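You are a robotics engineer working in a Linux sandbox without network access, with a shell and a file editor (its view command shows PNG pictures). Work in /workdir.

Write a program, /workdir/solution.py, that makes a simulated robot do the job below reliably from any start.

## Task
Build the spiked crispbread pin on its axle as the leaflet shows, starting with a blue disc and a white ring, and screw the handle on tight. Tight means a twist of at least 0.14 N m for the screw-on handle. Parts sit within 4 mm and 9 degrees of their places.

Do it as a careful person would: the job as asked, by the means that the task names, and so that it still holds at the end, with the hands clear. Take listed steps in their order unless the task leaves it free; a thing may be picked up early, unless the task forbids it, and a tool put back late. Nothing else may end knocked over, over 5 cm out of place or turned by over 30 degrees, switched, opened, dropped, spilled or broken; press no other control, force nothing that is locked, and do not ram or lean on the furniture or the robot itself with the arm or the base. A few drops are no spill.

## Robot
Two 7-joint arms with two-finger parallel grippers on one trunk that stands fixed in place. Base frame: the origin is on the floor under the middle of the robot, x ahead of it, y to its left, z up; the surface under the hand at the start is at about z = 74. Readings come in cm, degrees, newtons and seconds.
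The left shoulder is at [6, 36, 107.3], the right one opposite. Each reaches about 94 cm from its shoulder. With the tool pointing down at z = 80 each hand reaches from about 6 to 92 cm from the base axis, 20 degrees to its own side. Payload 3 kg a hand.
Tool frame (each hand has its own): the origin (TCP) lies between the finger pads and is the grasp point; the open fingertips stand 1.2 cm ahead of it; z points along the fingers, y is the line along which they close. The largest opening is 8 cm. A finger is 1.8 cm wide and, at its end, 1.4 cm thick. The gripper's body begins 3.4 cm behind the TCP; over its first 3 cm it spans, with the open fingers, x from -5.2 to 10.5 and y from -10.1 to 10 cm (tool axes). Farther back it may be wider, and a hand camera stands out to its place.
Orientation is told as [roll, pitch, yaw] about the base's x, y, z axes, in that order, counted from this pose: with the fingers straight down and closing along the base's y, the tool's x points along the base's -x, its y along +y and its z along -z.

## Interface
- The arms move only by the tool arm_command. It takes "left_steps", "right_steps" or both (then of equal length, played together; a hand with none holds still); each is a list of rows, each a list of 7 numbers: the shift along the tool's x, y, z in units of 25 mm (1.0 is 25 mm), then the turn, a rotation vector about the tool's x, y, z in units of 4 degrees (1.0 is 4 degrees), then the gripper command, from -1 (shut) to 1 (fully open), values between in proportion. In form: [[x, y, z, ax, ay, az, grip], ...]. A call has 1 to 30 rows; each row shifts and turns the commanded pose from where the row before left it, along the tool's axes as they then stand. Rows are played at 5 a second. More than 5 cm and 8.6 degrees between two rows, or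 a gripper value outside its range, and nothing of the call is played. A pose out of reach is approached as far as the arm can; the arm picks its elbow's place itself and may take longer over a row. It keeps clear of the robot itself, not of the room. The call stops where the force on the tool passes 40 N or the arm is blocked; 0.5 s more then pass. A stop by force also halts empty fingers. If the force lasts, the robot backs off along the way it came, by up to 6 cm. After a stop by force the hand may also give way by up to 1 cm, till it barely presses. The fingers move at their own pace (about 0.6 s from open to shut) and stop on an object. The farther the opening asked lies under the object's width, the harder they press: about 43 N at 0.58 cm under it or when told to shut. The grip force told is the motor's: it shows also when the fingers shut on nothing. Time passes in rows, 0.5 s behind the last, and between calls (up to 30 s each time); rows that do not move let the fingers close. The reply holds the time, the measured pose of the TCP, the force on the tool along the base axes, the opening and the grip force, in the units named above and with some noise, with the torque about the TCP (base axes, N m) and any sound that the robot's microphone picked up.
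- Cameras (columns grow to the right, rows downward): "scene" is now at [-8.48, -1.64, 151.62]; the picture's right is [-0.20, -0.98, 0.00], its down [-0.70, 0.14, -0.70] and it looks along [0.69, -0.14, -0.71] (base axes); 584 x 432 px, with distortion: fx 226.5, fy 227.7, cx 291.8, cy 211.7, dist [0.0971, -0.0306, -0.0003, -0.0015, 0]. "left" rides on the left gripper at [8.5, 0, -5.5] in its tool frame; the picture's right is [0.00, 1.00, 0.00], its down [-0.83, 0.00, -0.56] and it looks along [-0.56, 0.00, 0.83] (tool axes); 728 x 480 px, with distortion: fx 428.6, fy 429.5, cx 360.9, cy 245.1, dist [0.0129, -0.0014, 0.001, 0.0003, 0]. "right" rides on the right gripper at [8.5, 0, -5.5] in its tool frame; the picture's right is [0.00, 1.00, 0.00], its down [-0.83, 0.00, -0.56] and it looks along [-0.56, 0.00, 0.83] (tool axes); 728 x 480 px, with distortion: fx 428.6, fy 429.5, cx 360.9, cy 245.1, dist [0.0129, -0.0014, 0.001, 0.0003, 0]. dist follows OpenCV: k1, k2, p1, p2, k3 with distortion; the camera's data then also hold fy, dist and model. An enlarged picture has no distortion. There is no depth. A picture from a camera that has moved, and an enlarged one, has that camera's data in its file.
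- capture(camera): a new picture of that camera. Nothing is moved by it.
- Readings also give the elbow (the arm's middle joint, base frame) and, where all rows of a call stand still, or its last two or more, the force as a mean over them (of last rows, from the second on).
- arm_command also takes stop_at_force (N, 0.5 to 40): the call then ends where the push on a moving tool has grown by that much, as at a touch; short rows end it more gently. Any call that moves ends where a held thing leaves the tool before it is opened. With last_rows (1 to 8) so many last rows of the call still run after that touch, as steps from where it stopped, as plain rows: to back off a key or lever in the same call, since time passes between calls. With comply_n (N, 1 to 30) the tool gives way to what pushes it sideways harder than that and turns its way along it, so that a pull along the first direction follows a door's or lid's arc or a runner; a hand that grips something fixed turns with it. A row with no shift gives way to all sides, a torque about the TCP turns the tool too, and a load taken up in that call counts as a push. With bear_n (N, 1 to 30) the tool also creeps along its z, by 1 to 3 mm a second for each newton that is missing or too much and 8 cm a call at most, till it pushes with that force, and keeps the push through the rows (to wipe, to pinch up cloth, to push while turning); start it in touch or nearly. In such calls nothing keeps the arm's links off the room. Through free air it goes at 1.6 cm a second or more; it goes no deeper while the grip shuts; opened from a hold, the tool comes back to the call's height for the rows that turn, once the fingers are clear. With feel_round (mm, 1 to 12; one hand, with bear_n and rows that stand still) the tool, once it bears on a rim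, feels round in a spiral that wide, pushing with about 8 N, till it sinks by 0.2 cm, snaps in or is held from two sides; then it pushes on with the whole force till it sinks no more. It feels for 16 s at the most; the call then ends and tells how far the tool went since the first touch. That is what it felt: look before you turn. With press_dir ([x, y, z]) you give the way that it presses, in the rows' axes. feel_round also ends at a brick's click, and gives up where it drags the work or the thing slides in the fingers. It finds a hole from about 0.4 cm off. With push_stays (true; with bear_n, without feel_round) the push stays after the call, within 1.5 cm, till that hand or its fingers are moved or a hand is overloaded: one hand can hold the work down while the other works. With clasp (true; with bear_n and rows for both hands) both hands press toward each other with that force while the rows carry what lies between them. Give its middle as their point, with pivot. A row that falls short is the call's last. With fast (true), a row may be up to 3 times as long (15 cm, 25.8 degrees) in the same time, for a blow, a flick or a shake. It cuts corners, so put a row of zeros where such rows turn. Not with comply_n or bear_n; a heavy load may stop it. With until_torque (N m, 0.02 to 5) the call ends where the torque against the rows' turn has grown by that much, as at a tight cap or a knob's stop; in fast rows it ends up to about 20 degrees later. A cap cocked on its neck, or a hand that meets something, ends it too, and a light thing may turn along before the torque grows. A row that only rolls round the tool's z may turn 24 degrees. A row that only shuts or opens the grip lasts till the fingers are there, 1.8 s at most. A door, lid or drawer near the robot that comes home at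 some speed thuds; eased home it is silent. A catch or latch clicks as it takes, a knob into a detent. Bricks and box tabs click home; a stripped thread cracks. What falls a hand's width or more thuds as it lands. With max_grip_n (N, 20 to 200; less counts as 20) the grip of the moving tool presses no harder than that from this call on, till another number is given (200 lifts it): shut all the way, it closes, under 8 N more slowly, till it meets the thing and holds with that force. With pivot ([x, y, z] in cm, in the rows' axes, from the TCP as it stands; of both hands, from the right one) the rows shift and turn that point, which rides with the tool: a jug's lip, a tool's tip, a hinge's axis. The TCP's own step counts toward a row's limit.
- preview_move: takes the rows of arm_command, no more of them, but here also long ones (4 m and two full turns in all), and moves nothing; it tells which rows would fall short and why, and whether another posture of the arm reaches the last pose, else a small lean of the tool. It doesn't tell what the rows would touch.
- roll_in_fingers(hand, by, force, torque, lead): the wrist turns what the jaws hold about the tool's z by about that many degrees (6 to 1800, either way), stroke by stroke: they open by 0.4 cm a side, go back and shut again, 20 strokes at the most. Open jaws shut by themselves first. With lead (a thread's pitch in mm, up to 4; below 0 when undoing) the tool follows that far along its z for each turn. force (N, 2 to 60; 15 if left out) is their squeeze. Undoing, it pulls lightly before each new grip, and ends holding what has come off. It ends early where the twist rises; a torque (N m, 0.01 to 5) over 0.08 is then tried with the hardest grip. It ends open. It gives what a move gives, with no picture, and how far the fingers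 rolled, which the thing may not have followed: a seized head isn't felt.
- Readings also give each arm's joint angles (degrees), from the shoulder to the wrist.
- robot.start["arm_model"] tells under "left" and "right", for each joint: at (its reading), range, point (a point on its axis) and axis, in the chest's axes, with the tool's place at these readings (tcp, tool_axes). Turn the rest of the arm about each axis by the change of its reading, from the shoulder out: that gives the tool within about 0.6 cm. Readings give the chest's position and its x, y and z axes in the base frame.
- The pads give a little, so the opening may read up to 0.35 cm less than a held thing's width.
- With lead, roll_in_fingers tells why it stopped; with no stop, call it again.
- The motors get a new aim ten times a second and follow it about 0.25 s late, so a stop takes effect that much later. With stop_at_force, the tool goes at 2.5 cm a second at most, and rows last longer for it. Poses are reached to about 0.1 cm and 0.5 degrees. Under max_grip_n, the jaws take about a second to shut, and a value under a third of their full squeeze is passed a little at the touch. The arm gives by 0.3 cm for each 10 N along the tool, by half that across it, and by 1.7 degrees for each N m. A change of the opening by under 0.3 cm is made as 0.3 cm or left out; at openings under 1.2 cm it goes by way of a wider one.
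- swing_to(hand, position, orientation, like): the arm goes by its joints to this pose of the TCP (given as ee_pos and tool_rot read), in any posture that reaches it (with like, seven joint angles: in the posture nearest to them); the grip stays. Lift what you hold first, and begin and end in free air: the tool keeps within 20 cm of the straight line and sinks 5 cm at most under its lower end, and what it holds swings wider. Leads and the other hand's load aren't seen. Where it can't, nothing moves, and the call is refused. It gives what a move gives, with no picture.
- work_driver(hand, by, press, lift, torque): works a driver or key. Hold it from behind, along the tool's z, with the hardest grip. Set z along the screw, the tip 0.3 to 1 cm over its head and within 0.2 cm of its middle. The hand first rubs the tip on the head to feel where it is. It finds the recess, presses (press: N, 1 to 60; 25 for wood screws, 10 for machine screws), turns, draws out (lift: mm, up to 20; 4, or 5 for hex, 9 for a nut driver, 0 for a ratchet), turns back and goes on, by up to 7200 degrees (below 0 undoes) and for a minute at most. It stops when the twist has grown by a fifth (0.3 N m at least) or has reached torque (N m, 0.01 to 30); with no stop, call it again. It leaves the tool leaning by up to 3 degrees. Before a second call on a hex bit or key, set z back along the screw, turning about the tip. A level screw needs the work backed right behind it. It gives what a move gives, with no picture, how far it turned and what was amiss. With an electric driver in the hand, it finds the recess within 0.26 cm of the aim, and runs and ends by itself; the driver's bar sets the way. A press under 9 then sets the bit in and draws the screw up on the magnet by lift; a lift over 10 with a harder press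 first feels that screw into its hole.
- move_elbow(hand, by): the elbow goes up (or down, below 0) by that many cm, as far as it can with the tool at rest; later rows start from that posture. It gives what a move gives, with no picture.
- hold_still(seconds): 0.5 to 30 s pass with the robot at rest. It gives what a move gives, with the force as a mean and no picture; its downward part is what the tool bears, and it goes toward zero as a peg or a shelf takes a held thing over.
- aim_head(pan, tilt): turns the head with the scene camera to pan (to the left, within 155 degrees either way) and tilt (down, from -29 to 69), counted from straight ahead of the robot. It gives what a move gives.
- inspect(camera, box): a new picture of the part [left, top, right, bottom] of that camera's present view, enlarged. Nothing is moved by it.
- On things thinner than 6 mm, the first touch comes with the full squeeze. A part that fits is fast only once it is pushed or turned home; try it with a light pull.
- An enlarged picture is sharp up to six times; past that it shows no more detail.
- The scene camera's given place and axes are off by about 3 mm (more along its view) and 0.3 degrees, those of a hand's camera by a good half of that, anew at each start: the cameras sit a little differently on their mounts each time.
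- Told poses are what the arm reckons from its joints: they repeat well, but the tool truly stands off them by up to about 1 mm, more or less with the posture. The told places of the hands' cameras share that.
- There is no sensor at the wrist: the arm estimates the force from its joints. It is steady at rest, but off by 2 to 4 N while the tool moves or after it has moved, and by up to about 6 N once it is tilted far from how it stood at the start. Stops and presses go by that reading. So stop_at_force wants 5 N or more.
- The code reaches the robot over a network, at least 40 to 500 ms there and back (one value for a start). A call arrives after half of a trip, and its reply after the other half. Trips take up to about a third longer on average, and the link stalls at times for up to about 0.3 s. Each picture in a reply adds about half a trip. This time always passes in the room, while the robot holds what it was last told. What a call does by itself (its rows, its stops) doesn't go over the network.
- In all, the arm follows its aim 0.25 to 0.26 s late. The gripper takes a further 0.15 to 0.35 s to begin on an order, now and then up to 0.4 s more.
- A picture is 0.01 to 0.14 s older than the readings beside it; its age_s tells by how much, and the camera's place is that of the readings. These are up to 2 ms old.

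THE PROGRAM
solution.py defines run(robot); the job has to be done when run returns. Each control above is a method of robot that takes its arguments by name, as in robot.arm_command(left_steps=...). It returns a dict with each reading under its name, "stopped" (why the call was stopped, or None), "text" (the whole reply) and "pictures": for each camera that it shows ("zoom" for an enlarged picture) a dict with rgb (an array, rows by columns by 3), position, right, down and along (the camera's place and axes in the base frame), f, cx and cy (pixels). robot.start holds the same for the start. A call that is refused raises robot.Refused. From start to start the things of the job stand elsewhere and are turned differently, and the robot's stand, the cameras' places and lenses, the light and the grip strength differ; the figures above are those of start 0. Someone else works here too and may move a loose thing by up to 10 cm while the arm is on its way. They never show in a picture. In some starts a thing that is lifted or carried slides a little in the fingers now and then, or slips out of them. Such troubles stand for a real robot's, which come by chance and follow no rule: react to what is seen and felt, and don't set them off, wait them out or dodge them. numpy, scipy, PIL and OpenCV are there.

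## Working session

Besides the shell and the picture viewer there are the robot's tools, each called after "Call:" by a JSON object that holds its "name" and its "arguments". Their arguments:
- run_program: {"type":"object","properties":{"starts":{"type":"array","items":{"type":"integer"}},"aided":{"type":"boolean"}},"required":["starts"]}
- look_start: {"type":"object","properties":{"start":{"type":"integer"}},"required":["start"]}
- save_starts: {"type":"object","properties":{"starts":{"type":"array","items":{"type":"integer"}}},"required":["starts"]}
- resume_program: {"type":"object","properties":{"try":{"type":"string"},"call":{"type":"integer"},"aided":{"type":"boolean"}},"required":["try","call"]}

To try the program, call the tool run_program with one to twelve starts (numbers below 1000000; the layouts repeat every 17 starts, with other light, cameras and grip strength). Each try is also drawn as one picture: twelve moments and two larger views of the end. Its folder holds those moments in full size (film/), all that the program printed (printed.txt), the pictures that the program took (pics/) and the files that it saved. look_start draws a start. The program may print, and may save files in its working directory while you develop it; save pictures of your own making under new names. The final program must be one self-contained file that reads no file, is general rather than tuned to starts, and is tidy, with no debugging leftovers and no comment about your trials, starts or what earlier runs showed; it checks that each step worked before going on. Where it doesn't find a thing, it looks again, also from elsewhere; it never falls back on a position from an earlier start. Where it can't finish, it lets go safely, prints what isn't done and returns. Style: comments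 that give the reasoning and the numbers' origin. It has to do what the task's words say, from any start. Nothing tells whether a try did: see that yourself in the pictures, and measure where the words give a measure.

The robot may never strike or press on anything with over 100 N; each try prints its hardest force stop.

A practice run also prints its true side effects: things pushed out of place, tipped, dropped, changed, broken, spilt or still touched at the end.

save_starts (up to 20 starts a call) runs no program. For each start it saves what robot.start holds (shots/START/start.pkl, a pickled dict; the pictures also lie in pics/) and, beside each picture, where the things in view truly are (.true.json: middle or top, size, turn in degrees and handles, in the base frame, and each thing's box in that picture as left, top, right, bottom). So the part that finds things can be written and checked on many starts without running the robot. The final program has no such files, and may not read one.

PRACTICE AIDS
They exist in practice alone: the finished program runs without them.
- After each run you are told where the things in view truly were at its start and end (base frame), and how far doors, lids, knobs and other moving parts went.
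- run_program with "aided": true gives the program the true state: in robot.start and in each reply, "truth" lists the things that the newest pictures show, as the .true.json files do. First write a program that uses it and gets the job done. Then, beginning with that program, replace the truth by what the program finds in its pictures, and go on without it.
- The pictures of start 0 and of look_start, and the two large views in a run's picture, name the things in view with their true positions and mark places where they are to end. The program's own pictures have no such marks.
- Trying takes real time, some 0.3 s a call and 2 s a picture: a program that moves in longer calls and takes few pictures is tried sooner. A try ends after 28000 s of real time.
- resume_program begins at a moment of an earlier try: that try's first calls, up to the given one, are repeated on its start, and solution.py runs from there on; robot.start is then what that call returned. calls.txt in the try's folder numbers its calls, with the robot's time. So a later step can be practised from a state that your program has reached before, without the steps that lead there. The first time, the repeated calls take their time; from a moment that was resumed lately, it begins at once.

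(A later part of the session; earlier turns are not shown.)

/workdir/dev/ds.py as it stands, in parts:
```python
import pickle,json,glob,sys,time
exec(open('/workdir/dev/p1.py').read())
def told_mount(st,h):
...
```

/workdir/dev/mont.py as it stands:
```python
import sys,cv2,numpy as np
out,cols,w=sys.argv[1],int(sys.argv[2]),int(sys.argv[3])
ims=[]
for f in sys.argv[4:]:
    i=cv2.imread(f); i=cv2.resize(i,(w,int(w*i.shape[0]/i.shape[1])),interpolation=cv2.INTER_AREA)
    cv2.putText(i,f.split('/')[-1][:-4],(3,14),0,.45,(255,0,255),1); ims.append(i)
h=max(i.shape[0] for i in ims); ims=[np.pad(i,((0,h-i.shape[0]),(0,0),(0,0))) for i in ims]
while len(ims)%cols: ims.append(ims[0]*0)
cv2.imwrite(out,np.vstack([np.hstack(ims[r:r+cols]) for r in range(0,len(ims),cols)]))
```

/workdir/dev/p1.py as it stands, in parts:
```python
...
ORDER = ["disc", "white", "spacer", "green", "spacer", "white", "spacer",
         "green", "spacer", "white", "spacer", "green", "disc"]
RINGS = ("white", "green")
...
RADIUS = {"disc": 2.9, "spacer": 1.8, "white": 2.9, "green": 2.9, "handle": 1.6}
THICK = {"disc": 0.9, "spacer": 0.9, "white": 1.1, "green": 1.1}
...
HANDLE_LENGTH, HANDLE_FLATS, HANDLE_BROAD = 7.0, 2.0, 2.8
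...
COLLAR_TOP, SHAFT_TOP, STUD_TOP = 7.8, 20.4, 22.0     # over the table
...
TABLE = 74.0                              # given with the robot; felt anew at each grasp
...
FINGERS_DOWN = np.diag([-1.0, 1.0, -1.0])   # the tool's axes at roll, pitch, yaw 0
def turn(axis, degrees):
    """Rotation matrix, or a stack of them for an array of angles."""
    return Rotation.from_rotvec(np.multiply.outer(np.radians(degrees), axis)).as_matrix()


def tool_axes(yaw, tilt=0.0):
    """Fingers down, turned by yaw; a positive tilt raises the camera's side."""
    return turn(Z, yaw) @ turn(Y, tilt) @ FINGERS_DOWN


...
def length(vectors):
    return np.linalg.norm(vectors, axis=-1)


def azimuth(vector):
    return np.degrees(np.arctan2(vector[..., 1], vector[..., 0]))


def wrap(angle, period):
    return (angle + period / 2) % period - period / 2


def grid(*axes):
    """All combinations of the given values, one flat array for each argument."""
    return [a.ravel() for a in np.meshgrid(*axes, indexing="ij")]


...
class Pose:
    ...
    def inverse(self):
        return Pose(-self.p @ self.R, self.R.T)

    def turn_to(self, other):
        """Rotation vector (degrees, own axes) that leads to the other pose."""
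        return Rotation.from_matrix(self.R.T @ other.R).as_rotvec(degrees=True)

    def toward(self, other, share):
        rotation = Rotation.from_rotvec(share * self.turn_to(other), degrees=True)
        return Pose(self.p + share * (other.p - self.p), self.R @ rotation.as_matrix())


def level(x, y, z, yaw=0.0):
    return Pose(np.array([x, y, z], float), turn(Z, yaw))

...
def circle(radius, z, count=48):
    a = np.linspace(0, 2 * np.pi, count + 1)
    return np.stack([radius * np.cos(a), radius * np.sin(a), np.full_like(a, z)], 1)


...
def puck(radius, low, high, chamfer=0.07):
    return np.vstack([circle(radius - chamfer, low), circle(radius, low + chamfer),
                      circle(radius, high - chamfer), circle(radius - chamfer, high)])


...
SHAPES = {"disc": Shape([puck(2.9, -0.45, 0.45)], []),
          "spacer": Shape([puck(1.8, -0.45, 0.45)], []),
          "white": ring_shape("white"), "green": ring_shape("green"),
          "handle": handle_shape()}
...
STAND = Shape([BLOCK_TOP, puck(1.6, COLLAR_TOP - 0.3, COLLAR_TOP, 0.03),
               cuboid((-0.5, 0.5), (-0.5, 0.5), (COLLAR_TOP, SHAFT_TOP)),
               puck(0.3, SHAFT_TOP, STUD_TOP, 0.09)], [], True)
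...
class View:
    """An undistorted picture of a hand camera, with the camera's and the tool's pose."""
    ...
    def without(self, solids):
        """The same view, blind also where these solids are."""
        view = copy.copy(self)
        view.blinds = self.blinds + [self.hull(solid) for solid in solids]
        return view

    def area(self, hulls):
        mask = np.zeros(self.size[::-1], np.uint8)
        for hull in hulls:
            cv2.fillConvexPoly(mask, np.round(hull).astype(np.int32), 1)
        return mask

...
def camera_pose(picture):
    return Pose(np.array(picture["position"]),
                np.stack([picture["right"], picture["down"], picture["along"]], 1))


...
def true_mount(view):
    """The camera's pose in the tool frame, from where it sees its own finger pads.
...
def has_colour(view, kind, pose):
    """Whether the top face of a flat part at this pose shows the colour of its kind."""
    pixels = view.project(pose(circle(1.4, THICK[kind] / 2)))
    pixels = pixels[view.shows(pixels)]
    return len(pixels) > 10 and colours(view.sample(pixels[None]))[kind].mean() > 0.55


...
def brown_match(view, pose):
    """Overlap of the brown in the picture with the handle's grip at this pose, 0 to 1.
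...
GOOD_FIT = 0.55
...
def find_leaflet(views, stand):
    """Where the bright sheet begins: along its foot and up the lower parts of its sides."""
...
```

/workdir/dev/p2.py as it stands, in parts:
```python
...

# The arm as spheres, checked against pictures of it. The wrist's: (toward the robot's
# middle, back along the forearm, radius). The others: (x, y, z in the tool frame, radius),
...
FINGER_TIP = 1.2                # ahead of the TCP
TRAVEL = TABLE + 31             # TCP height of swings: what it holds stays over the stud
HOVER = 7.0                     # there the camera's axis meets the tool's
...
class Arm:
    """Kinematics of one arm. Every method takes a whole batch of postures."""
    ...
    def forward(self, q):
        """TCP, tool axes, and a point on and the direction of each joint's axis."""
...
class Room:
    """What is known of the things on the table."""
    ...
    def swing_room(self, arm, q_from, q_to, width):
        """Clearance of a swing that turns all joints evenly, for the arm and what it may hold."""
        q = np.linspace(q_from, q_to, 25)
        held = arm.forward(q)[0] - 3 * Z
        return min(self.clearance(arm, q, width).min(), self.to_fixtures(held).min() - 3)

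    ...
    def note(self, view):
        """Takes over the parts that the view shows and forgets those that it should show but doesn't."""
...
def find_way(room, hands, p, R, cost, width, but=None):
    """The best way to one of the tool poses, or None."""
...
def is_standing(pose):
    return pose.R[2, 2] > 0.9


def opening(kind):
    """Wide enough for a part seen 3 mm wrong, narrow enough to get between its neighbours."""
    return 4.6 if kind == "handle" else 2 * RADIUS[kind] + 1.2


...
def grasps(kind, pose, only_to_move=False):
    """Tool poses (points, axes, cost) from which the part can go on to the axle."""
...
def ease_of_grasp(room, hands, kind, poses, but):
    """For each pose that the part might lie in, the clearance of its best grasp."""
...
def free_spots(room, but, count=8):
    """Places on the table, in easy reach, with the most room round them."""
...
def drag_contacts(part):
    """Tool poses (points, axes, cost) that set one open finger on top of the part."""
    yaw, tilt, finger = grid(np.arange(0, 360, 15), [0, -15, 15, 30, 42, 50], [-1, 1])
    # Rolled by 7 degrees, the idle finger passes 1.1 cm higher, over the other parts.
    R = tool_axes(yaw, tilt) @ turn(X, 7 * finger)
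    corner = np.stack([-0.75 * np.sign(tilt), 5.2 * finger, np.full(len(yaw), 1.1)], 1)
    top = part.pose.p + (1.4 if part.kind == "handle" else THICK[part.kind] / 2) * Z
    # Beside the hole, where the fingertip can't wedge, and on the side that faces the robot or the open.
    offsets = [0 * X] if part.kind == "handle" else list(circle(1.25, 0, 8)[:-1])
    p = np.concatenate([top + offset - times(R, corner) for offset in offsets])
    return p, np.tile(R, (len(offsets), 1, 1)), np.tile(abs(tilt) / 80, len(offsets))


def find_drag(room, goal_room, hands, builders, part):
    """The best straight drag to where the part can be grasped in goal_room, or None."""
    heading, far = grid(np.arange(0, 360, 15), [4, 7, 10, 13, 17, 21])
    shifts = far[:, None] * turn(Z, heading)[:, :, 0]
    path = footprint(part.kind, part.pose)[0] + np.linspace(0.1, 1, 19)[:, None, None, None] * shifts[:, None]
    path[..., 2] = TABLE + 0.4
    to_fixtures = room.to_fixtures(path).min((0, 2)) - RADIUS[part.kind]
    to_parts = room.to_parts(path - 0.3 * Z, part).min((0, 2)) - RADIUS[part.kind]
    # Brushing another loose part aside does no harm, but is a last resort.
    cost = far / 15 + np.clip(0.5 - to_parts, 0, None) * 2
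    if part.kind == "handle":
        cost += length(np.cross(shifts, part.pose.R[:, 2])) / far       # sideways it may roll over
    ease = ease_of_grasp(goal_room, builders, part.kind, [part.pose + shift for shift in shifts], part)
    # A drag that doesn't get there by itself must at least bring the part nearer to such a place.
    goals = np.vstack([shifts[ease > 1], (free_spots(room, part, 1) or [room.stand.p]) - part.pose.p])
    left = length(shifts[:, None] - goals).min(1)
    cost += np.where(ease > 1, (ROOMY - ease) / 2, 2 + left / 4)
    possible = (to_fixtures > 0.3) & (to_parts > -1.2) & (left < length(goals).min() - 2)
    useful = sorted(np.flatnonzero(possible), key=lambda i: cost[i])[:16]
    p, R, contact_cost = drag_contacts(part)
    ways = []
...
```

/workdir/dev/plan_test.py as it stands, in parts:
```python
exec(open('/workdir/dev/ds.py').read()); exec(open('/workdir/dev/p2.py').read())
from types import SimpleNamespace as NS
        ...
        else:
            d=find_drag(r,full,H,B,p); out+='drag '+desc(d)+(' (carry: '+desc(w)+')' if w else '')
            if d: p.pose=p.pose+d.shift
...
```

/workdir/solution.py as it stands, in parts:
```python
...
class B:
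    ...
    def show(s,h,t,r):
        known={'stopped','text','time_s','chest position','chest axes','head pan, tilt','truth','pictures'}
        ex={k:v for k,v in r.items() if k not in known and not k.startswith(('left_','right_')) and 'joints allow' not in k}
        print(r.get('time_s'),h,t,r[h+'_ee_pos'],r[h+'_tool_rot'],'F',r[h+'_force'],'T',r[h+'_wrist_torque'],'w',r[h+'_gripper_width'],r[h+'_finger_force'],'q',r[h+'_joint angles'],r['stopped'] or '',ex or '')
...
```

```bash
cd /workdir && python3 - <<'E'
s=open('/workdir/dev/p2.py').read()
s=s.replace('def find_drag(room, goal_room, hands, builders, part):','def find_drag(room, goal_room, hands, part):').replace('ease_of_grasp(goal_room, builders, part.kind','ease_of_grasp(goal_room, hands, part.kind').replace('circle(1.25, 0, 8)','circle(1.35, 0, 8)')
open('/workdir/dev/p2.py','w').write(s)
E
sed -i 's/find_drag(r,full,H,B,p)/find_drag(r,full,H,p)/' dev/plan_test.py
cat > dev/p3.py <<'E'

# ---------------------------------------------------------------- moving a hand


class Trouble(Exception):
    """A step didn't work; it may be tried again."""


class GiveUp(Exception):
    """The job can't go on."""


TOUCH = 7       # N: the force estimate is off by up to 4 N while the tool moves
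GRIP = 35       # N: firm on the rigid parts


class Hand:
    """One arm with its gripper and camera, and its latest readings."""

    def __init__(self, robot, name):
        self.robot, self.name = robot, name
        self.arm = Arm(name, robot.start)
        self.read(robot.start)
        self.told_mount = self.arm.tool.inverse() @ camera_pose(robot.start["pictures"][name])
        self.mount = self.told_mount
        self.calibrated = False
        self.grip = 1.0
        self.parked = False
        self.entry = self.pose      # where its way down began
        self.axle = None            # the stand as this arm sees it, if it reaches over it

    def read(self, reply):
        angles = Rotation.from_euler("xyz", reply[f"{self.name}_tool_rot"], degrees=True)
        self.pose = Pose(np.array(reply[f"{self.name}_ee_pos"]), angles.as_matrix() @ FINGERS_DOWN)
        self.q = np.array(reply[f"{self.name}_joint angles"])
        self.width = reply[f"{self.name}_gripper_width"]
        return reply

    def look(self):
        picture = self.robot.capture(camera=self.name)["pictures"][self.name]
        if not self.calibrated and self.width > 7.5:
            mount, quality = true_mount(View(picture, self.told_mount, self.told_mount, self.width))
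            if quality > 0.9:
                self.mount, self.calibrated = mount, True
        return View(picture, self.told_mount, self.mount, self.width)

    def play(self, rows, **options):
        """Plays the rows, 30 to a call; returns why they were stopped, or None."""
        for first in range(0, len(rows), 30):
            steps = [[float(value) for value in row] for row in rows[first:first + 30]]
            stopped = self.read(self.robot.arm_command(**{f"{self.name}_steps": steps}, **options))["stopped"]
            if stopped:
                return stopped
        return None

    def rows(self, poses, step):
        rows, last = [], self.pose
        for pose in poses:
            twist = last.turn_to(pose)
            count = int(max(length(pose.p - last.p) / step, length(twist) / 7)) + 1
            for i in range(count):
                shift = (pose.p - last.p) @ last.toward(pose, i / count).R
                rows.append([*shift / count / 2.5, *twist / count / 4, self.grip])
            last = pose
        return rows

    def move(self, *poses, step=2.0):
        """Through free air. At 2 cm a row even a blow on the stand stays near 50 N."""
        stopped = self.play(self.rows(poses, step))
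        if stopped or length(self.pose.p - poses[-1].p) > 1:
            raise Trouble(f"the {self.name} hand didn't get through: {stopped or 'out of reach'}")

    def place(self, pose):
        """Like move, but also takes out what the joints' friction leaves over."""
        for _ in range(3):
            self.move(pose, step=1.0)
            if length(self.pose.p - pose.p) < 0.07 and length(self.pose.turn_to(pose)) < 0.6:
                return

    def feel(self, pose, step=0.5):
        """Goes toward the pose and ends at a touch; returns whether there was one."""
        return bool(self.play(self.rows([pose], step), stop_at_force=TOUCH))

    def open(self, width):
        self.grip = min(width / 4 - 1, 1.0)
        self.play([[0] * 6 + [self.grip]])

    def shut(self, force):
        self.grip = -1.0
        self.play([[0] * 6 + [self.grip]], max_grip_n=force)

    def swing(self, q):
        p, R = (value[0] for value in self.arm.forward(q[None])[:2])
        if abs(q - self.q).max() > 1:
            angles = Rotation.from_matrix(R @ FINGERS_DOWN).as_euler("xyz", degrees=True)
            try:
                stopped = self.read(self.robot.swing_to(hand=self.name, position=p.tolist(),
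                                                        orientation=angles.tolist(), like=q.tolist()))["stopped"]
            except self.robot.Refused as refusal:
                stopped = str(refusal)
            if stopped or length(self.pose.p - p) > 2:
                self.entry = self.pose
                raise Trouble(f"the {self.name} arm's swing failed: {stopped}")
        self.entry = Pose(p, R)

    def posture(self, x, y, z, yaw=0.0, tilt=0.0):
        """The plain posture for this place of the TCP, or None where it is out of reach."""
        q, allowed = self.arm.posture(np.array([[x, y, z]], float), tool_axes(yaw, tilt)[None], np.zeros(1))
        return q[0] if allowed[0] else None

    def rise(self):
        """Straight up from the table, then on to where the way down began."""
        if self.pose.p[2] < self.entry.p[2] - 1:
            lift = min(HOVER, self.entry.p[2] - self.pose.p[2])
            self.move(self.pose + lift * Z, Pose(self.entry.p, self.pose.R), step=2.5)

# ---------------------------------------------------------------- the work

# Places to look from: x, y to the hand's own side, tilt. From 34 cm over the table the first
# two, with both hands, show all of the work area; the others show it from other sides.
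LOOKOUTS = [(44, 25, 28), (60, 21, 0), (50, 0, 15), (50, 45, 15), (68, 35, 0), (66, 5, 0)]
LOOKOUT_HEIGHT = TABLE + 34
PARKING = (42, 45)
TRIES = 8


class Job:
    def __init__(self, robot):
        self.hands = [Hand(robot, name) for name in ("left", "right")]
        self.room = Room()
        self.stacked = 0
        self.handle_tight = False

    # ---- getting about

    def builders(self):
        return [hand for hand in self.hands if hand.axle]

    def park(self, hand):
        if not hand.parked:
            hand.rise()
            hand.swing(hand.posture(PARKING[0], hand.arm.side * PARKING[1], LOOKOUT_HEIGHT))
            hand.parked = True

    def swing(self, hand, q):
        """Swings one arm, with the other parked; by a high place in front if the direct way is tight."""
        for other in self.hands:
            if other is not hand:
                self.park(other)
        hand.rise()
        hand.parked = False
        if self.room.swing_room(hand.arm, hand.q, q, hand.width) < 2:
            hand.swing(hand.posture(46, hand.arm.side * 25, LOOKOUT_HEIGHT + 4))
        hand.swing(q)

    def go_down(self, way):
        """To HOVER over the goal, or straight down to it where the way is taken with a part in hand."""
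        self.swing(way.hand, way.entry)
        way.hand.move(way.goal + HOVER * Z)

    # ---- looking round

    def survey(self):
        """Finds the stand, the leaflet and the loose parts."""
        views = []
        for number, (x, y, tilt) in enumerate(LOOKOUTS):
            for hand in sorted(self.hands, key=lambda hand: hand.arm.side * hand.pose.p[1]):
                hand.swing(hand.posture(x, hand.arm.side * y, LOOKOUT_HEIGHT, tilt=tilt))
                views.append(hand.look())
                if y < 20:
                    hand.swing(hand.posture(PARKING[0], hand.arm.side * PARKING[1], LOOKOUT_HEIGHT))
            if number == 0:
                continue
            stand, quality = max(filter(None, map(find_stand, views)), key=lambda found: found[1], default=(None, 0))
            if quality > 0.7 and all(hand.calibrated for hand in self.hands):
                leaflet, quality = find_leaflet(views, stand)
                if quality > 0.5:
                    break
        else:
            raise GiveUp("the stand and the leaflet were not found")
        self.room.stand, self.room.leaflet = stand, leaflet
        for view in views:
            self.room.note(view)

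    def over_axle(self, hand, yaw=0.0):
        return hand.posture(*self.room.stand.p[:2], TRAVEL, yaw)

    def measure_axle(self):
        """Each arm that reaches well over the axle sees it for itself: its own error of 1 mm then cancels."""
        for hand in self.hands:
            q = self.over_axle(hand)
            if q is None or q[3] < 45:
                continue
            for yaw in (0, -45 * hand.arm.side):
                self.swing(hand, self.over_axle(hand, yaw))
                view = hand.look()
                self.room.note(view)
                pose, quality = fit([view], STAND, self.room.stand, [0.5, 0.5, 0.05, 0, 0, 2], 0.5)
                if quality > 0.7:
                    hand.axle = pose
                    break
        if not self.builders():
            raise GiveUp("no hand reaches over the axle")
        self.room.stand = self.builders()[0].axle

    def loose(self, kind):
        """The loose parts of this kind; looks from more and more places if none is known."""
        lookouts = [(hand, place) for hand in sorted(self.hands, key=lambda hand: hand.parked) for place in LOOKOUTS]
        lookouts.sort(key=lambda lookout: LOOKOUTS.index(lookout[1]) >= 2)
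        for hand, (x, y, tilt) in lookouts:
            if any(part.kind == kind for part in self.room.parts):
                break
            hand.open(8)
            self.swing(hand, hand.posture(x, hand.arm.side * y, LOOKOUT_HEIGHT, tilt=tilt))
            self.room.note(hand.look())
        parts = [part for part in self.room.parts if part.kind == kind]
        if not parts:
            raise GiveUp(f"no loose {kind} is to be seen on the table")
        return parts

    def look_for(self, hand, part):
        """From close above: the part has to lie within 1.5 cm of where the way was planned to."""
        planned = part.pose.p
        if part not in self.room.note(hand.look()) or length(part.pose.p - planned) > 1.5:
            if part in self.room.parts and length(part.pose.p - planned) <= 1.5:
                self.room.parts.remove(part)
            raise Trouble(f"the {part.kind} is no longer where it was seen")

    # ---- taking and putting down

    def pick(self, part, way, only_to_move=False):
        """Grips the part and lifts it; returns its pose in the tool frame."""
        hand, kind = way.hand, part.kind

        def grasp():
            options = [Pose(p, R) for p, R, _ in zip(*grasps(kind, part.pose, only_to_move))]
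            misses = [length(pose.p - way.goal.p) + length(pose.turn_to(way.goal)) / 10 for pose in options]
            if min(misses) > 2.5:
                raise Trouble(f"the {kind} lies differently than planned")
            return options[np.argmin(misses)]

        hand.grip = opening(kind) / 4 - 1
        self.go_down(way)
        self.look_for(hand, part)
        goal = grasp()
        if kind == "handle":
            if hand.feel(goal):
                raise Trouble("the fingers met something beside the handle")
            height = 0.0
        else:
            # The parts are flat: the fingertips find the table and stay 1 mm over it.
            hand.move(goal + 2 * Z)
            if not hand.feel(goal + -0.7 * Z, step=0.3) or hand.pose.p[2] > goal.p[2] + 0.35:
                raise Trouble(f"the fingers didn't come down beside the {kind}")
            height = hand.pose.p[2] - TABLE - FINGER_TIP
            hand.place(goal + height * Z)

        view = hand.look()
        pose, quality = fit([view], SHAPES[kind], part.pose + height * Z, [0.3, 0.3, 0.04, 0, 0, 3 * (kind in RINGS + ("handle",))])
        if quality < GOOD_FIT or not has_colour(view, kind, pose):
            raise Trouble(f"the {kind} isn't between the fingers")
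        part.pose = pose + -height * Z
        goal = grasp() + height * Z
        if length(hand.pose.p - goal.p) > 0.07:
            hand.place(goal)
        hand.shut(GRIP)
        if not holds(hand, kind):
            hand.open(opening(kind))
            raise Trouble(f"the fingers didn't shut on the {kind}")
        held = hand.pose.inverse() @ pose
        held.p[1] = 0       # the jaws centre it
        self.room.parts.remove(part)
        hand.rise()
        return held

    def in_hand(self, hand, kind, held):
        """Where the part now sits in the fingers; it may have slid on the way."""
        if not holds(hand, kind):
            raise Trouble(f"the {kind} slipped out of the fingers")
        view = hand.look().in_tool_frame()
        play = [0.3, 0.1, 0.3, 2, 4, 4 * (kind in RINGS + ("handle",))]
        best, quality = fit([view], SHAPES[kind], held, play)
        if quality < 0.8:
            for x, z, tilt in zip(*grid([-0.5, 0, 0.5], [0, 0.5], [-12, 0, 12])):
                guess = Pose(held.p + [x, 0, z], turn(Y, tilt) @ held.R)
                other, other_quality = fit([view], SHAPES[kind], guess, np.multiply(play, 2), 0.5)
                if other_quality > quality + 0.05:
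                    best, quality = other, other_quality
        if quality < GOOD_FIT:
            raise Trouble(f"the {kind} isn't to be made out in the fingers")
        return best

    def put_down(self, hand, kind, held, places):
        """Sets the held part down in the best of these poses."""
        tools = [place @ held.inverse() for place in places]
        way = find_way(self.room, [hand], np.array([tool.p for tool in tools]), np.array([tool.R for tool in tools]),
                       np.arange(len(tools)) / len(tools), opening(kind))
        if not way:
            raise Trouble(f"there is no room to put the {kind} down")
        place = way.goal @ held
        self.go_down(way)
        tool = place @ self.in_hand(hand, kind, held).inverse()
        hand.move(tool + 2 * Z)
        touched = hand.feel(tool + -0.6 * Z, step=0.3)
        hand.open(opening(kind) + 0.6)
        hand.move(hand.pose + HOVER * Z)
        seen = [part for part in self.room.note(hand.look()) if part.kind == kind and length(part.pose.p - place.p) < 3]
        if not touched or not seen:
            raise Trouble(f"the {kind} isn't where it was put down")
        return seen[0]

    def drag(self, part, way):
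        """Pulls the part over the table under one fingertip: rubber holds it better than the table does."""
        hand, planned = way.hand, part.pose.p
        hand.grip = 1.0
        self.go_down(way)
        self.look_for(hand, part)
        goal = way.goal + (part.pose.p - planned) * [1, 1, 0]
        hand.move(goal + 1.5 * Z)
        if not hand.feel(goal + -0.5 * Z, step=0.3):
            raise Trouble(f"the fingertip didn't meet the {part.kind}")
        start = hand.pose
        hand.play(hand.rows([start + way.shift], 0.7), bear_n=8, press_dir=(-Z @ start.R).tolist())
        part.pose = part.pose + (hand.pose.p - start.p) * [1, 1, 0]
        hand.move(hand.pose + HOVER * Z)
        self.room.note(hand.look())
        hand.move(goal + HOVER * Z)

    # ---- bringing parts into the open

    def with_full_stack(self):
        room = copy.copy(self.room)
        room.stack_top = TABLE + COLLAR_TOP + sum(THICK[kind] for kind in ORDER)
        return room

    def way_to(self, part, room=None):
        return find_way(room or self.room, self.builders(), *grasps(part.kind, part.pose), opening(part.kind), part)

    def easy_places(self, part):
        """Free poses on the table from which a builder can take the part well, best first."""
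        poses = [Pose(np.append(spot[:2], part.pose.p[2]), turn(Z, yaw) @ part.pose.R)
                 for spot in free_spots(self.room, part) for yaw in range(0, 360, 45)]
        ease = ease_of_grasp(self.with_full_stack(), self.builders(), part.kind, poses, part)
        return [pose for pose, value in zip(poses, ease) if value > min(2.4, ease.max() - 0.1)]

    def way_to_shift(self, part):
        """A way to carry the part elsewhere or, where that is tight, to drag it."""
        way = find_way(self.room, self.hands, *grasps(part.kind, part.pose, True), opening(part.kind), part)
        if way and way.room > 1.5:
            return way
        drag = find_drag(self.room, self.with_full_stack(), self.hands, part)
        return max(filter(None, (way, drag)), key=lambda option: option.merit, default=None)

    def shift(self, part, way):
        if way.shift is not None:
            self.drag(part, way)
        else:
            places = self.easy_places(part)
            self.put_down(way.hand, part.kind, self.pick(part, way, only_to_move=True), places)

    def open_up(self):
        """Parts behind the axle or at the end of the reach are moved now, while the axle is slim."""
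        def awkward(part):
            way = self.way_to(part, self.with_full_stack())
            return not way or way.room < 1.2

        for kind in RADIUS:
            self.loose(kind)
        for _ in range(2 * len(ORDER)):
            best = None
            for part in filter(awkward, sorted(self.room.parts, key=lambda part: part.pose.p[0])):
                way = self.way_to_shift(part)
                if way and (not best or way.merit > best[1].merit):
                    best = part, way
                if best and best[1].merit > 0.5:
                    break
            if not best:
                return
            try:
                self.shift(*best)
            except Trouble as trouble:
                self.recover(trouble)

    def fetch(self, kind):
        """Takes a part of this kind with a hand that reaches the axle; returns hand and pose in it."""
        for _ in range(TRIES):
            options = [(part, self.way_to(part)) for part in self.loose(kind)]
            options = [option for option in options if option[1]]
            if options:
                part, way = max(options, key=lambda option: option[1].merit - 0.3 * option[1].hand.parked)
                return way.hand, self.pick(part, way)
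            options = [(part, self.way_to_shift(part)) for part in self.loose(kind)]
            options = [option for option in options if option[1]]
            if not options:
                break
            self.shift(*max(options, key=lambda option: option[1].merit))
        raise GiveUp(f"no {kind} can be reached")

    # ---- stacking

    def on_axle(self, hand, held, height, symmetry):
        """The tool pose that puts the held part level on the axle's line, turned least from yaw 0."""
        tools = [hand.axle @ level(0, 0, height, yaw) @ held.inverse() for yaw in range(0, 360, symmetry)]
        return min(tools, key=lambda tool: abs(wrap(azimuth(tool.R[:, 1]) - 90, 360)))

    def add(self, kind):
        hand, held = self.fetch(kind)
        symmetry = 90 if kind in RINGS else 5
        yaw = azimuth(self.on_axle(hand, held, 0, symmetry).R[:, 1]) - 90
        self.swing(hand, self.over_axle(hand, yaw))
        seat = self.room.stack_top - TABLE + THICK[kind] / 2
        # The palm, 3.4 cm behind the TCP, must stay over the stud; from there the part slides home.
        lowest = STUD_TOP - 3.3
        for _ in range(3):
            hand.move(self.on_axle(hand, held, STUD_TOP + 2, symmetry))
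            held = self.in_hand(hand, kind, held)
            hand.place(self.on_axle(hand, held, STUD_TOP + 1.2, symmetry))
            hand.feel(self.on_axle(hand, held, max(lowest, seat - 0.1), symmetry))
            if (hand.pose @ held).p[2] - TABLE < max(lowest, seat) + 0.5:
                break
            hand.move(hand.pose + 3 * Z, step=1.0)
        else:
            raise Trouble(f"the {kind} doesn't go onto the axle")
        hand.open(opening(kind))
        hand.rise()
        if not self.sees_on_stack(hand, kind, seat):
            raise GiveUp(f"the {kind} isn't seen in its place on the axle")
        self.stacked += 1
        self.room.stack_top += THICK[kind]

    def sees_on_stack(self, hand, kind, seat):
        for yaw in (None, -60 * hand.arm.side):
            if yaw:
                self.swing(hand, self.over_axle(hand, yaw))
            view = hand.look()
            self.room.note(view.without([hand.axle(puck(3.2, seat - 1, seat + 1))]))
            expected = hand.axle @ level(0, 0, seat)
            play = [0.2, 0.2, 0.3, 1, 1, 4 * (kind in RINGS)]
            pose, quality = fit([view.without([hand.axle(puck(0.6, seat + 1, STUD_TOP))])], SHAPES[kind], expected, play)
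            if quality > GOOD_FIT and has_colour(view, kind, pose) and abs(pose.p[2] - expected.p[2]) < 0.4:
                return True
        return False

    # ---- the handle

    def stand_handle_up(self):
        hand, held = self.fetch("handle")
        places = [level(*spot[:2], TABLE + HANDLE_LENGTH / 2, yaw)
                  for spot in free_spots(self.room, None) for yaw in range(0, 360, 30)]
        ease = ease_of_grasp(self.room, self.builders(), "handle", places, None)
        handle = self.put_down(hand, "handle", held, [place for place, value in zip(places, ease) if value > 2])
        if not is_standing(handle.pose):
            raise Trouble("the handle didn't stay upright")

    def fit_handle(self):
        if not is_standing(self.loose("handle")[0].pose):
            self.stand_handle_up()
        hand, held = self.fetch("handle")
        raise GiveUp("stop here")

    # ---- the whole

    def recover(self, trouble):
        """After a step that failed: hands up and empty, and a new look at the table."""
        print(f"Trying again: {trouble}.")
        for hand in self.hands:
            if hand.parked:
                continue
            hand.rise()
            if hand.grip < 0 and hand.width > 1:
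                raise GiveUp("holding something")
            hand.open(8)
            self.room.note(hand.look())

    def persist(self, step, *arguments):
        for _ in range(TRIES):
            try:
                return step(*arguments)
            except Trouble as trouble:
                self.recover(trouble)
        raise GiveUp("a step failed again and again")

    def work(self):
        self.survey()
        self.measure_axle()
        self.open_up()
        for kind in ORDER:
            self.persist(self.add, kind)
        self.persist(self.fit_handle)


def holds(hand, kind):
    """Whether the jaws stand at the part's width; the pads give by up to 0.35 cm."""
    least, most = (HANDLE_FLATS, 3.0) if kind == "handle" else (2 * RADIUS[kind] - 0.2, 2 * RADIUS[kind])
    return least - 0.4 < hand.width < most + 0.1


def run(robot):
    job = Job(robot)
    try:
        job.work()
    except (Trouble, GiveUp) as reason:
        print(f"Not done: {reason}.")
E
python3 - <<'E'
s=open('/workdir/dev/p1.py').read()
s=s.replace('''    def area(self, hulls):''','''    def in_tool_frame(self):
        view = copy.copy(self)
        view.camera, view.tool = self.tool.inverse() @ self.camera, level(0, 0, 0)
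        return view

    def area(self, hulls):''')
s=s.replace('''    """Whether the top face of a flat part at this pose shows the colour of its kind."""
''','''    """Whether a part at this pose shows the colour of its kind; a flat one, on its top face."""
    if kind == "handle":
        return brown_match(view, pose) > 0.5
''')
open('/workdir/dev/p1.py','w').write(s)
E
cat > dev/dbg.py <<'E'


# ======== development hooks (never in the final file) ========
import pickle as _pk, traceback as _tb, time as _tm
_LOG=open('dbg.txt','w'); _N=[0]; _TRUTH=[None]; _VIEWS=[]
np.set_printoptions(precision=2,suppress=True,linewidth=200)
def _p(*a): print(*a,file=_LOG,flush=True)
def _ps(P):
    return f'{P.p} {Rotation.from_matrix(P.R).as_euler("xyz",degrees=True).round(1)}' if isinstance(P,Pose) else str(P)
class _Spy:
    def __init__(s,r): s._r=r; s.start=r.start; s.Refused=r.Refused
    def __getattr__(s,n):
        f=getattr(s._r,n)
        def g(**k):
            _N[0]+=1; r=f(**k)
            if r.get('truth'): _TRUTH[0]=r['truth']
            h=k.get('hand') or k.get('camera') or ('left' if 'left_steps' in k else 'right')
            if h+'_ee_pos' in r:
                o={a:(np.round(b,2).tolist() if a!='hand' else b) for a,b in k.items() if not a.endswith('steps') and a not in('hand','orientation','position')}
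                known=('stopped','text','time_s','chest position','chest axes','head pan, tilt','truth','pictures')
                ex={a:b for a,b in r.items() if a not in known and not a.startswith(('left_','right_')) and 'joints allow' not in a}
                _p(f'  #{_N[0]} t{r["time_s"]} {n[:5]} {h[0]} n{len(k.get(h+"_steps",[]))}',r[h+'_ee_pos'],r[h+'_tool_rot'],'F',r[h+'_force'],'T',r[h+'_wrist_torque'][2],'w',r[h+'_gripper_width'],r[h+'_finger_force'],'q',np.round(r[h+'_joint angles']).astype(int).tolist(),o or '',r['stopped'] or '',ex or '')
            else: _p(f'  #{_N[0]} {n} {h}')
            return r
        return g
def _wrap(cls,name,show=None):
    f=getattr(cls,name)
    def g(s,*a,**k):
        d=[f'{x.kind}@{x.pose.p}' if isinstance(x,Part) else f'way({x.hand.name} {_ps(Pose(x.goal.p,x.goal.R@FINGERS_DOWN))} room {x.room:.1f} shift {x.shift})' if isinstance(x,Way) else x if isinstance(x,str) else '' for x in a]
        _p(f'> {name}',*d)
        try: r=f(s,*a,**k)
        except Exception as e: _p(f'< {name} !! {e!r}'); raise
        if show: _p(f'< {name}',show(s,a,r))
        return r
    setattr(cls,name,g)
_wrap(Job,'survey',lambda s,a,r:f'stand {_ps(s.room.stand)} leaflet {_ps(s.room.leaflet)} parts {len(s.room.parts)} mounts {[h.mount.p for h in s.hands]}')
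_wrap(Job,'measure_axle',lambda s,a,r:f'{[_ps(h.axle) for h in s.hands]} parts {len(s.room.parts)}')
_wrap(Job,'pick',lambda s,a,r:_ps(Pose(r.p,FINGERS_DOWN@r.R))); _wrap(Job,'in_hand',lambda s,a,r:_ps(Pose(r.p,FINGERS_DOWN@r.R)))
for _n in('add','drag','put_down','recover','fit_handle','stand_handle_up'): _wrap(Job,_n)
_fit0=fit
def fit(views,shape,guess,play,reach=0.3):
    r=_fit0(views,shape,guess,play,reach)
    import sys
    c=sys._getframe(1).f_code.co_name
    if c in('pick','in_hand','sees_on_stack','measure_axle','find_stud','handle_on_axle'): _p(f'    fit[{c}] {_ps(r[0])} moved {r[0].p-guess.p} q {r[1]:.2f}')
    return r
_run0=run
def run(robot):
    t=_tm.time(); c=_tm.process_time()
    try: _run0(_Spy(robot))
    except Exception: _p(_tb.format_exc()); print(_tb.format_exc()[-700:])
    print(f'calls {_N[0]} wall {_tm.time()-t:.0f}s cpu {_tm.process_time()-c:.0f}s')
E
cat > build.sh <<'E'
#!/bin/sh
cd /workdir; cat dev/p1.py dev/p2.py dev/p3.py "$@" > solution.py; python3 -c "import ast;ast.parse(open('/workdir/solution.py').read())"; wc -l solution.py
E
chmod +x build.sh; ./build.sh dev/dbg.py
```

```text
1478 solution.py
```

Call:
{"name": "run_program", "arguments": {"starts": [13], "aided": true}}

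```text
start 13: the program ran to its end; ended at 59 s after 26 calls; force stops 0; side effects: docker handle is still touched; picture: runs/008_start13/film.png
truly, at the start (base frame, cm): end disc middle [63.6, 38.7, 74.4], turned -164.0 degrees; white spiked ring middle [42.4, -8.8, 74.5], turned 20.0 degrees; ring spacer middle [70.2, -2.7, 74.4], turned -122.0 degrees; green spiked ring middle [49.7, 38.4, 74.5], turned 165.0 degrees; ring spacer middle [77.4, -4.4, 74.4], turned -150.0 degrees; white spiked ring middle [47.3, -18.7, 74.5], turned -146.0 degrees; ring spacer middle [47.8, 21.7, 74.4], turned 122.0 degrees; green spiked ring middle [53.4, -1.8, 74.5], turned -98.0 degrees; ring spacer middle [73.5, -20.9, 74.4], turned -50.0 degrees; white spiked ring middle [44.8, 10.9, 74.5], turned -118.0 degrees; ring spacer middle [57.5, 19.6, 74.4], turned 17.0 degrees; green spiked ring middle [70.5, 17.6, 74.5], turned -130.0 degrees; end disc middle [63.0, -16.1, 74.4], turned 155.0 degrees; screw-on handle middle [72.7, -12.2, 75.5], turned -178.0 degrees; pin axle middle [62.0, 5.0, 85.4], turned -90.0 degrees
truly, at the end (base frame, cm): end disc middle [63.6, 38.7, 74.4], turned -164.0 degrees; white spiked ring middle [42.4, -8.8, 74.5], turned 20.0 degrees; ring spacer middle [70.2, -2.7, 74.4], turned -122.0 degrees; green spiked ring middle [49.7, 38.4, 74.5], turned 165.0 degrees; ring spacer middle [77.4, -4.4, 74.4], turned -150.0 degrees; white spiked ring middle [47.3, -18.7, 74.5], turned -146.0 degrees; ring spacer middle [47.8, 21.7, 74.4], turned 122.0 degrees; green spiked ring middle [53.4, -1.8, 74.5], turned -98.0 degrees; ring spacer middle [73.5, -20.9, 74.4], turned -50.0 degrees; white spiked ring middle [44.8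, 10.9, 74.5], turned -118.0 degrees; ring spacer middle [57.5, 19.6, 74.4], turned 17.0 degrees; green spiked ring middle [70.5, 17.6, 74.5], turned -130.0 degrees; end disc middle [63.0, -16.1, 74.4], turned 155.0 degrees; screw-on handle middle [56.9, -33.0, 105.0], turned -26.0 degrees
Trying again: the handle isn't to be made out in the fingers.
Not done: holding something.
calls 26 wall 61s cpu 11s
```

```bash
cd /workdir && wc -l dev/p?.py; cut -c1-260 runs/008_start13/dbg.txt | grep -v 'fit\[in_hand' | tail -34; grep 'fit\[in_hand' runs/008_start13/dbg.txt | head -3; python3 dev/mont.py pics/m1.png 3 600 $(ls runs/008_start13/pics/*right.png | tail -4 | head -3)
```

```text
  585 dev/p1.py
  338 dev/p2.py
  503 dev/p3.py
 1426 total
  #7 t6.5 swing r n0 [59.97, -20.98, 107.96] [0.1, 0.3, 0.2] F [-0.1, -0.9, -0.9] T -0.11 w 8.0 0.0 q [14, 2, 1, 115, 0, 64, 15] {'like': [15.54, 1.84, 0.0, 114.89, -0.0, 63.28, 15.52]}  
  #8 capture right
< survey stand [61.82  4.93 74.  ] [0. 0. 0.] leaflet [84.82  6.53 74.  ] [0.  0.  6.5] parts 14 mounts [array([ 8.58,  0.21, -5.38]), array([ 8.6 , -0.14, -5.73])]
> measure_axle
  #9 t15.5 swing r n0 [41.98, -45.04, 107.99] [0.2, 0.1, 0.1] F [0.3, -0.6, -2.2] T 0.13 w 8.0 0.1 q [-14, -32, -1, 148, 0, 64, -14] {'like': [-14.01, -31.94, 0.0, 148.46, 0.0, 63.49, -14.02]}  
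  #10 t17.5 swing l n0 [61.95, 5.09, 105.01] [0.0, 0.0, -0.2] F [-0.3, -1.4, -0.3] T 0.02 w 8.0 0.1 q [28, 17, 1, 99, 0, 64, 29] {'like': [29.08, 16.64, 0.0, 99.47, 0.0, 63.88, 29.09]}  
  #11 capture left
    fit[measure_axle] [62.03  5.   73.98] [0. 0. 0.] moved [ 0.21  0.06 -0.02] q 0.97
  #12 t21.0 swing l n0 [41.98, 45.02, 107.96] [0.1, 0.1, -0.2] F [1.2, -0.7, -0.4] T 0.09 w 8.0 0.1 q [-13, -32, -1, 149, 0, 64, -14] {'like': [-14.06, -31.98, 0.0, 148.48, -0.0, 63.49, -14.05]}  
  #13 t24.4 swing r n0 [61.8, 4.86, 105.06] [-0.2, -0.1, -0.2] F [0.5, 0.6, -1.0] T 0.06 w 8.0 0.0 q [35, 27, 1, 84, -1, 69, 37] {'like': [36.26, 26.86, 0.0, 84.14, -0.0, 69.02, 36.25]}  
  #14 capture right
    fit[measure_axle] [61.84  4.95 74.  ] [ 0.   0.  -0.1] moved [ 0.02  0.01 -0.  ] q 0.96
< measure_axle ['[62.03  5.   73.98] [0. 0. 0.]', '[61.84  4.95 74.  ] [ 0.   0.  -0.1]'] parts 14
> pick handle@[ 72.56 -12.2   75.45] way(right [ 72.56 -12.2   75.45] [  0.    0.  179.8] room 3.0 shift None)
  #15 t33.2 swing r n0 [72.59, -12.24, 105.01] [0.0, -0.1, 179.5] F [0.8, 0.7, -1.6] T 0.01 w 8.0 0.0 q [18, 30, 3, 79, -1, 71, -159] {'like': [19.69, 29.95, 0.0, 79.27, -0.01, 70.79, -160.09]}  
  #16 t36.2 arm_c r n12 [72.58, -12.24, 82.46] [0.0, 0.0, 179.9] F [-1.5, -0.4, 0.3] T 0.22 w 4.61 0.1 q [18, 46, 2, 88, -2, 47, -159]   
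  #17 capture right
  #18 t40.1 arm_c r n14 [72.73, -12.16, 75.63] [0.0, -0.1, -178.1] F [0.5, -1.1, -1.6] T 0.13 w 4.61 0.1 q [18, 54, 2, 85, -2, 42, -161] {'stop_at_force': 7}  
  #19 capture right
    fit[pick] [ 72.77 -12.21  75.52] [-179.4   87.8    1.7] moved [-0.01  0.   -0.04] q 0.80
  #20 t41.0 arm_c r n1 [72.77, -12.27, 75.5] [0.0, 0.3, -179.0] F [0.1, -0.5, -1.2] T 0.01 w 4.61 0.1 q [18, 54, 2, 85, -2, 41, -160]   
  #21 t42.7 arm_c r n1 [72.75, -12.27, 75.49] [0.0, 0.2, -179.0] F [0.2, -1.4, -0.5] T 0.02 w 2.0 29.0 q [18, 54, 2, 85, -2, 41, -160] {'max_grip_n': 35}  
  #22 t45.9 arm_c r n13 [72.57, -12.19, 104.98] [0.0, 0.2, -179.0] F [-0.6, 1.5, -2.2] T -0.07 w 2.0 28.8 q [17, 30, 4, 80, -2, 70, -160]   
< pick [ 0.02  0.   -0.03] [-179.4   88.  -179.2]
> put_down  handle  
  #23 t52.7 swing r n0 [56.96, -33.01, 105.0] [-0.4, -1.2, -90.2] F [-0.4, -0.3, -1.3] T 0.04 w 2.0 29.4 q [10, -5, -6, 127, -2, 58, 95] {'like': [2.34, -4.66, 1.36, 127.17, -1.34, 57.99, 94.8]}  
  #24 t55.7 arm_c r n12 [57.09, -33.07, 82.45] [-0.5, -1.2, -90.7] F [-0.9, 1.5, -0.4] T 0.11 w 2.0 28.9 q [9, 20, -5, 134, 1, 26, 94]   
> in_hand  handle 
  #25 capture right
< in_hand !! Trouble("the handle isn't to be made out in the fingers")
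< put_down !! Trouble("the handle isn't to be made out in the fingers")
> recover 
  #26 t58.6 arm_c r n10 [56.9, -32.96, 105.0] [-0.6, -1.2, -90.7] F [0.0, -1.7, -2.7] T -0.12 w 2.0 29.3 q [10, -5, -6, 127, -2, 58, 96]   
< recover !! GiveUp('holding something')
    fit[in_hand] [-0.   -0.01  0.03] [  1.4 -87.8  -1.5] moved [-0.03 -0.01  0.06] q 0.00
    fit[in_hand] [-0.08 -0.   -0.01] [-176.9  -86.6  176.6] moved [ 0.4  -0.    0.02] q 0.00
    fit[in_hand] [-0.   -0.02  0.03] [-11.4 -87.8  11.5] moved [ 0.48 -0.02  0.06] q 0.00
```

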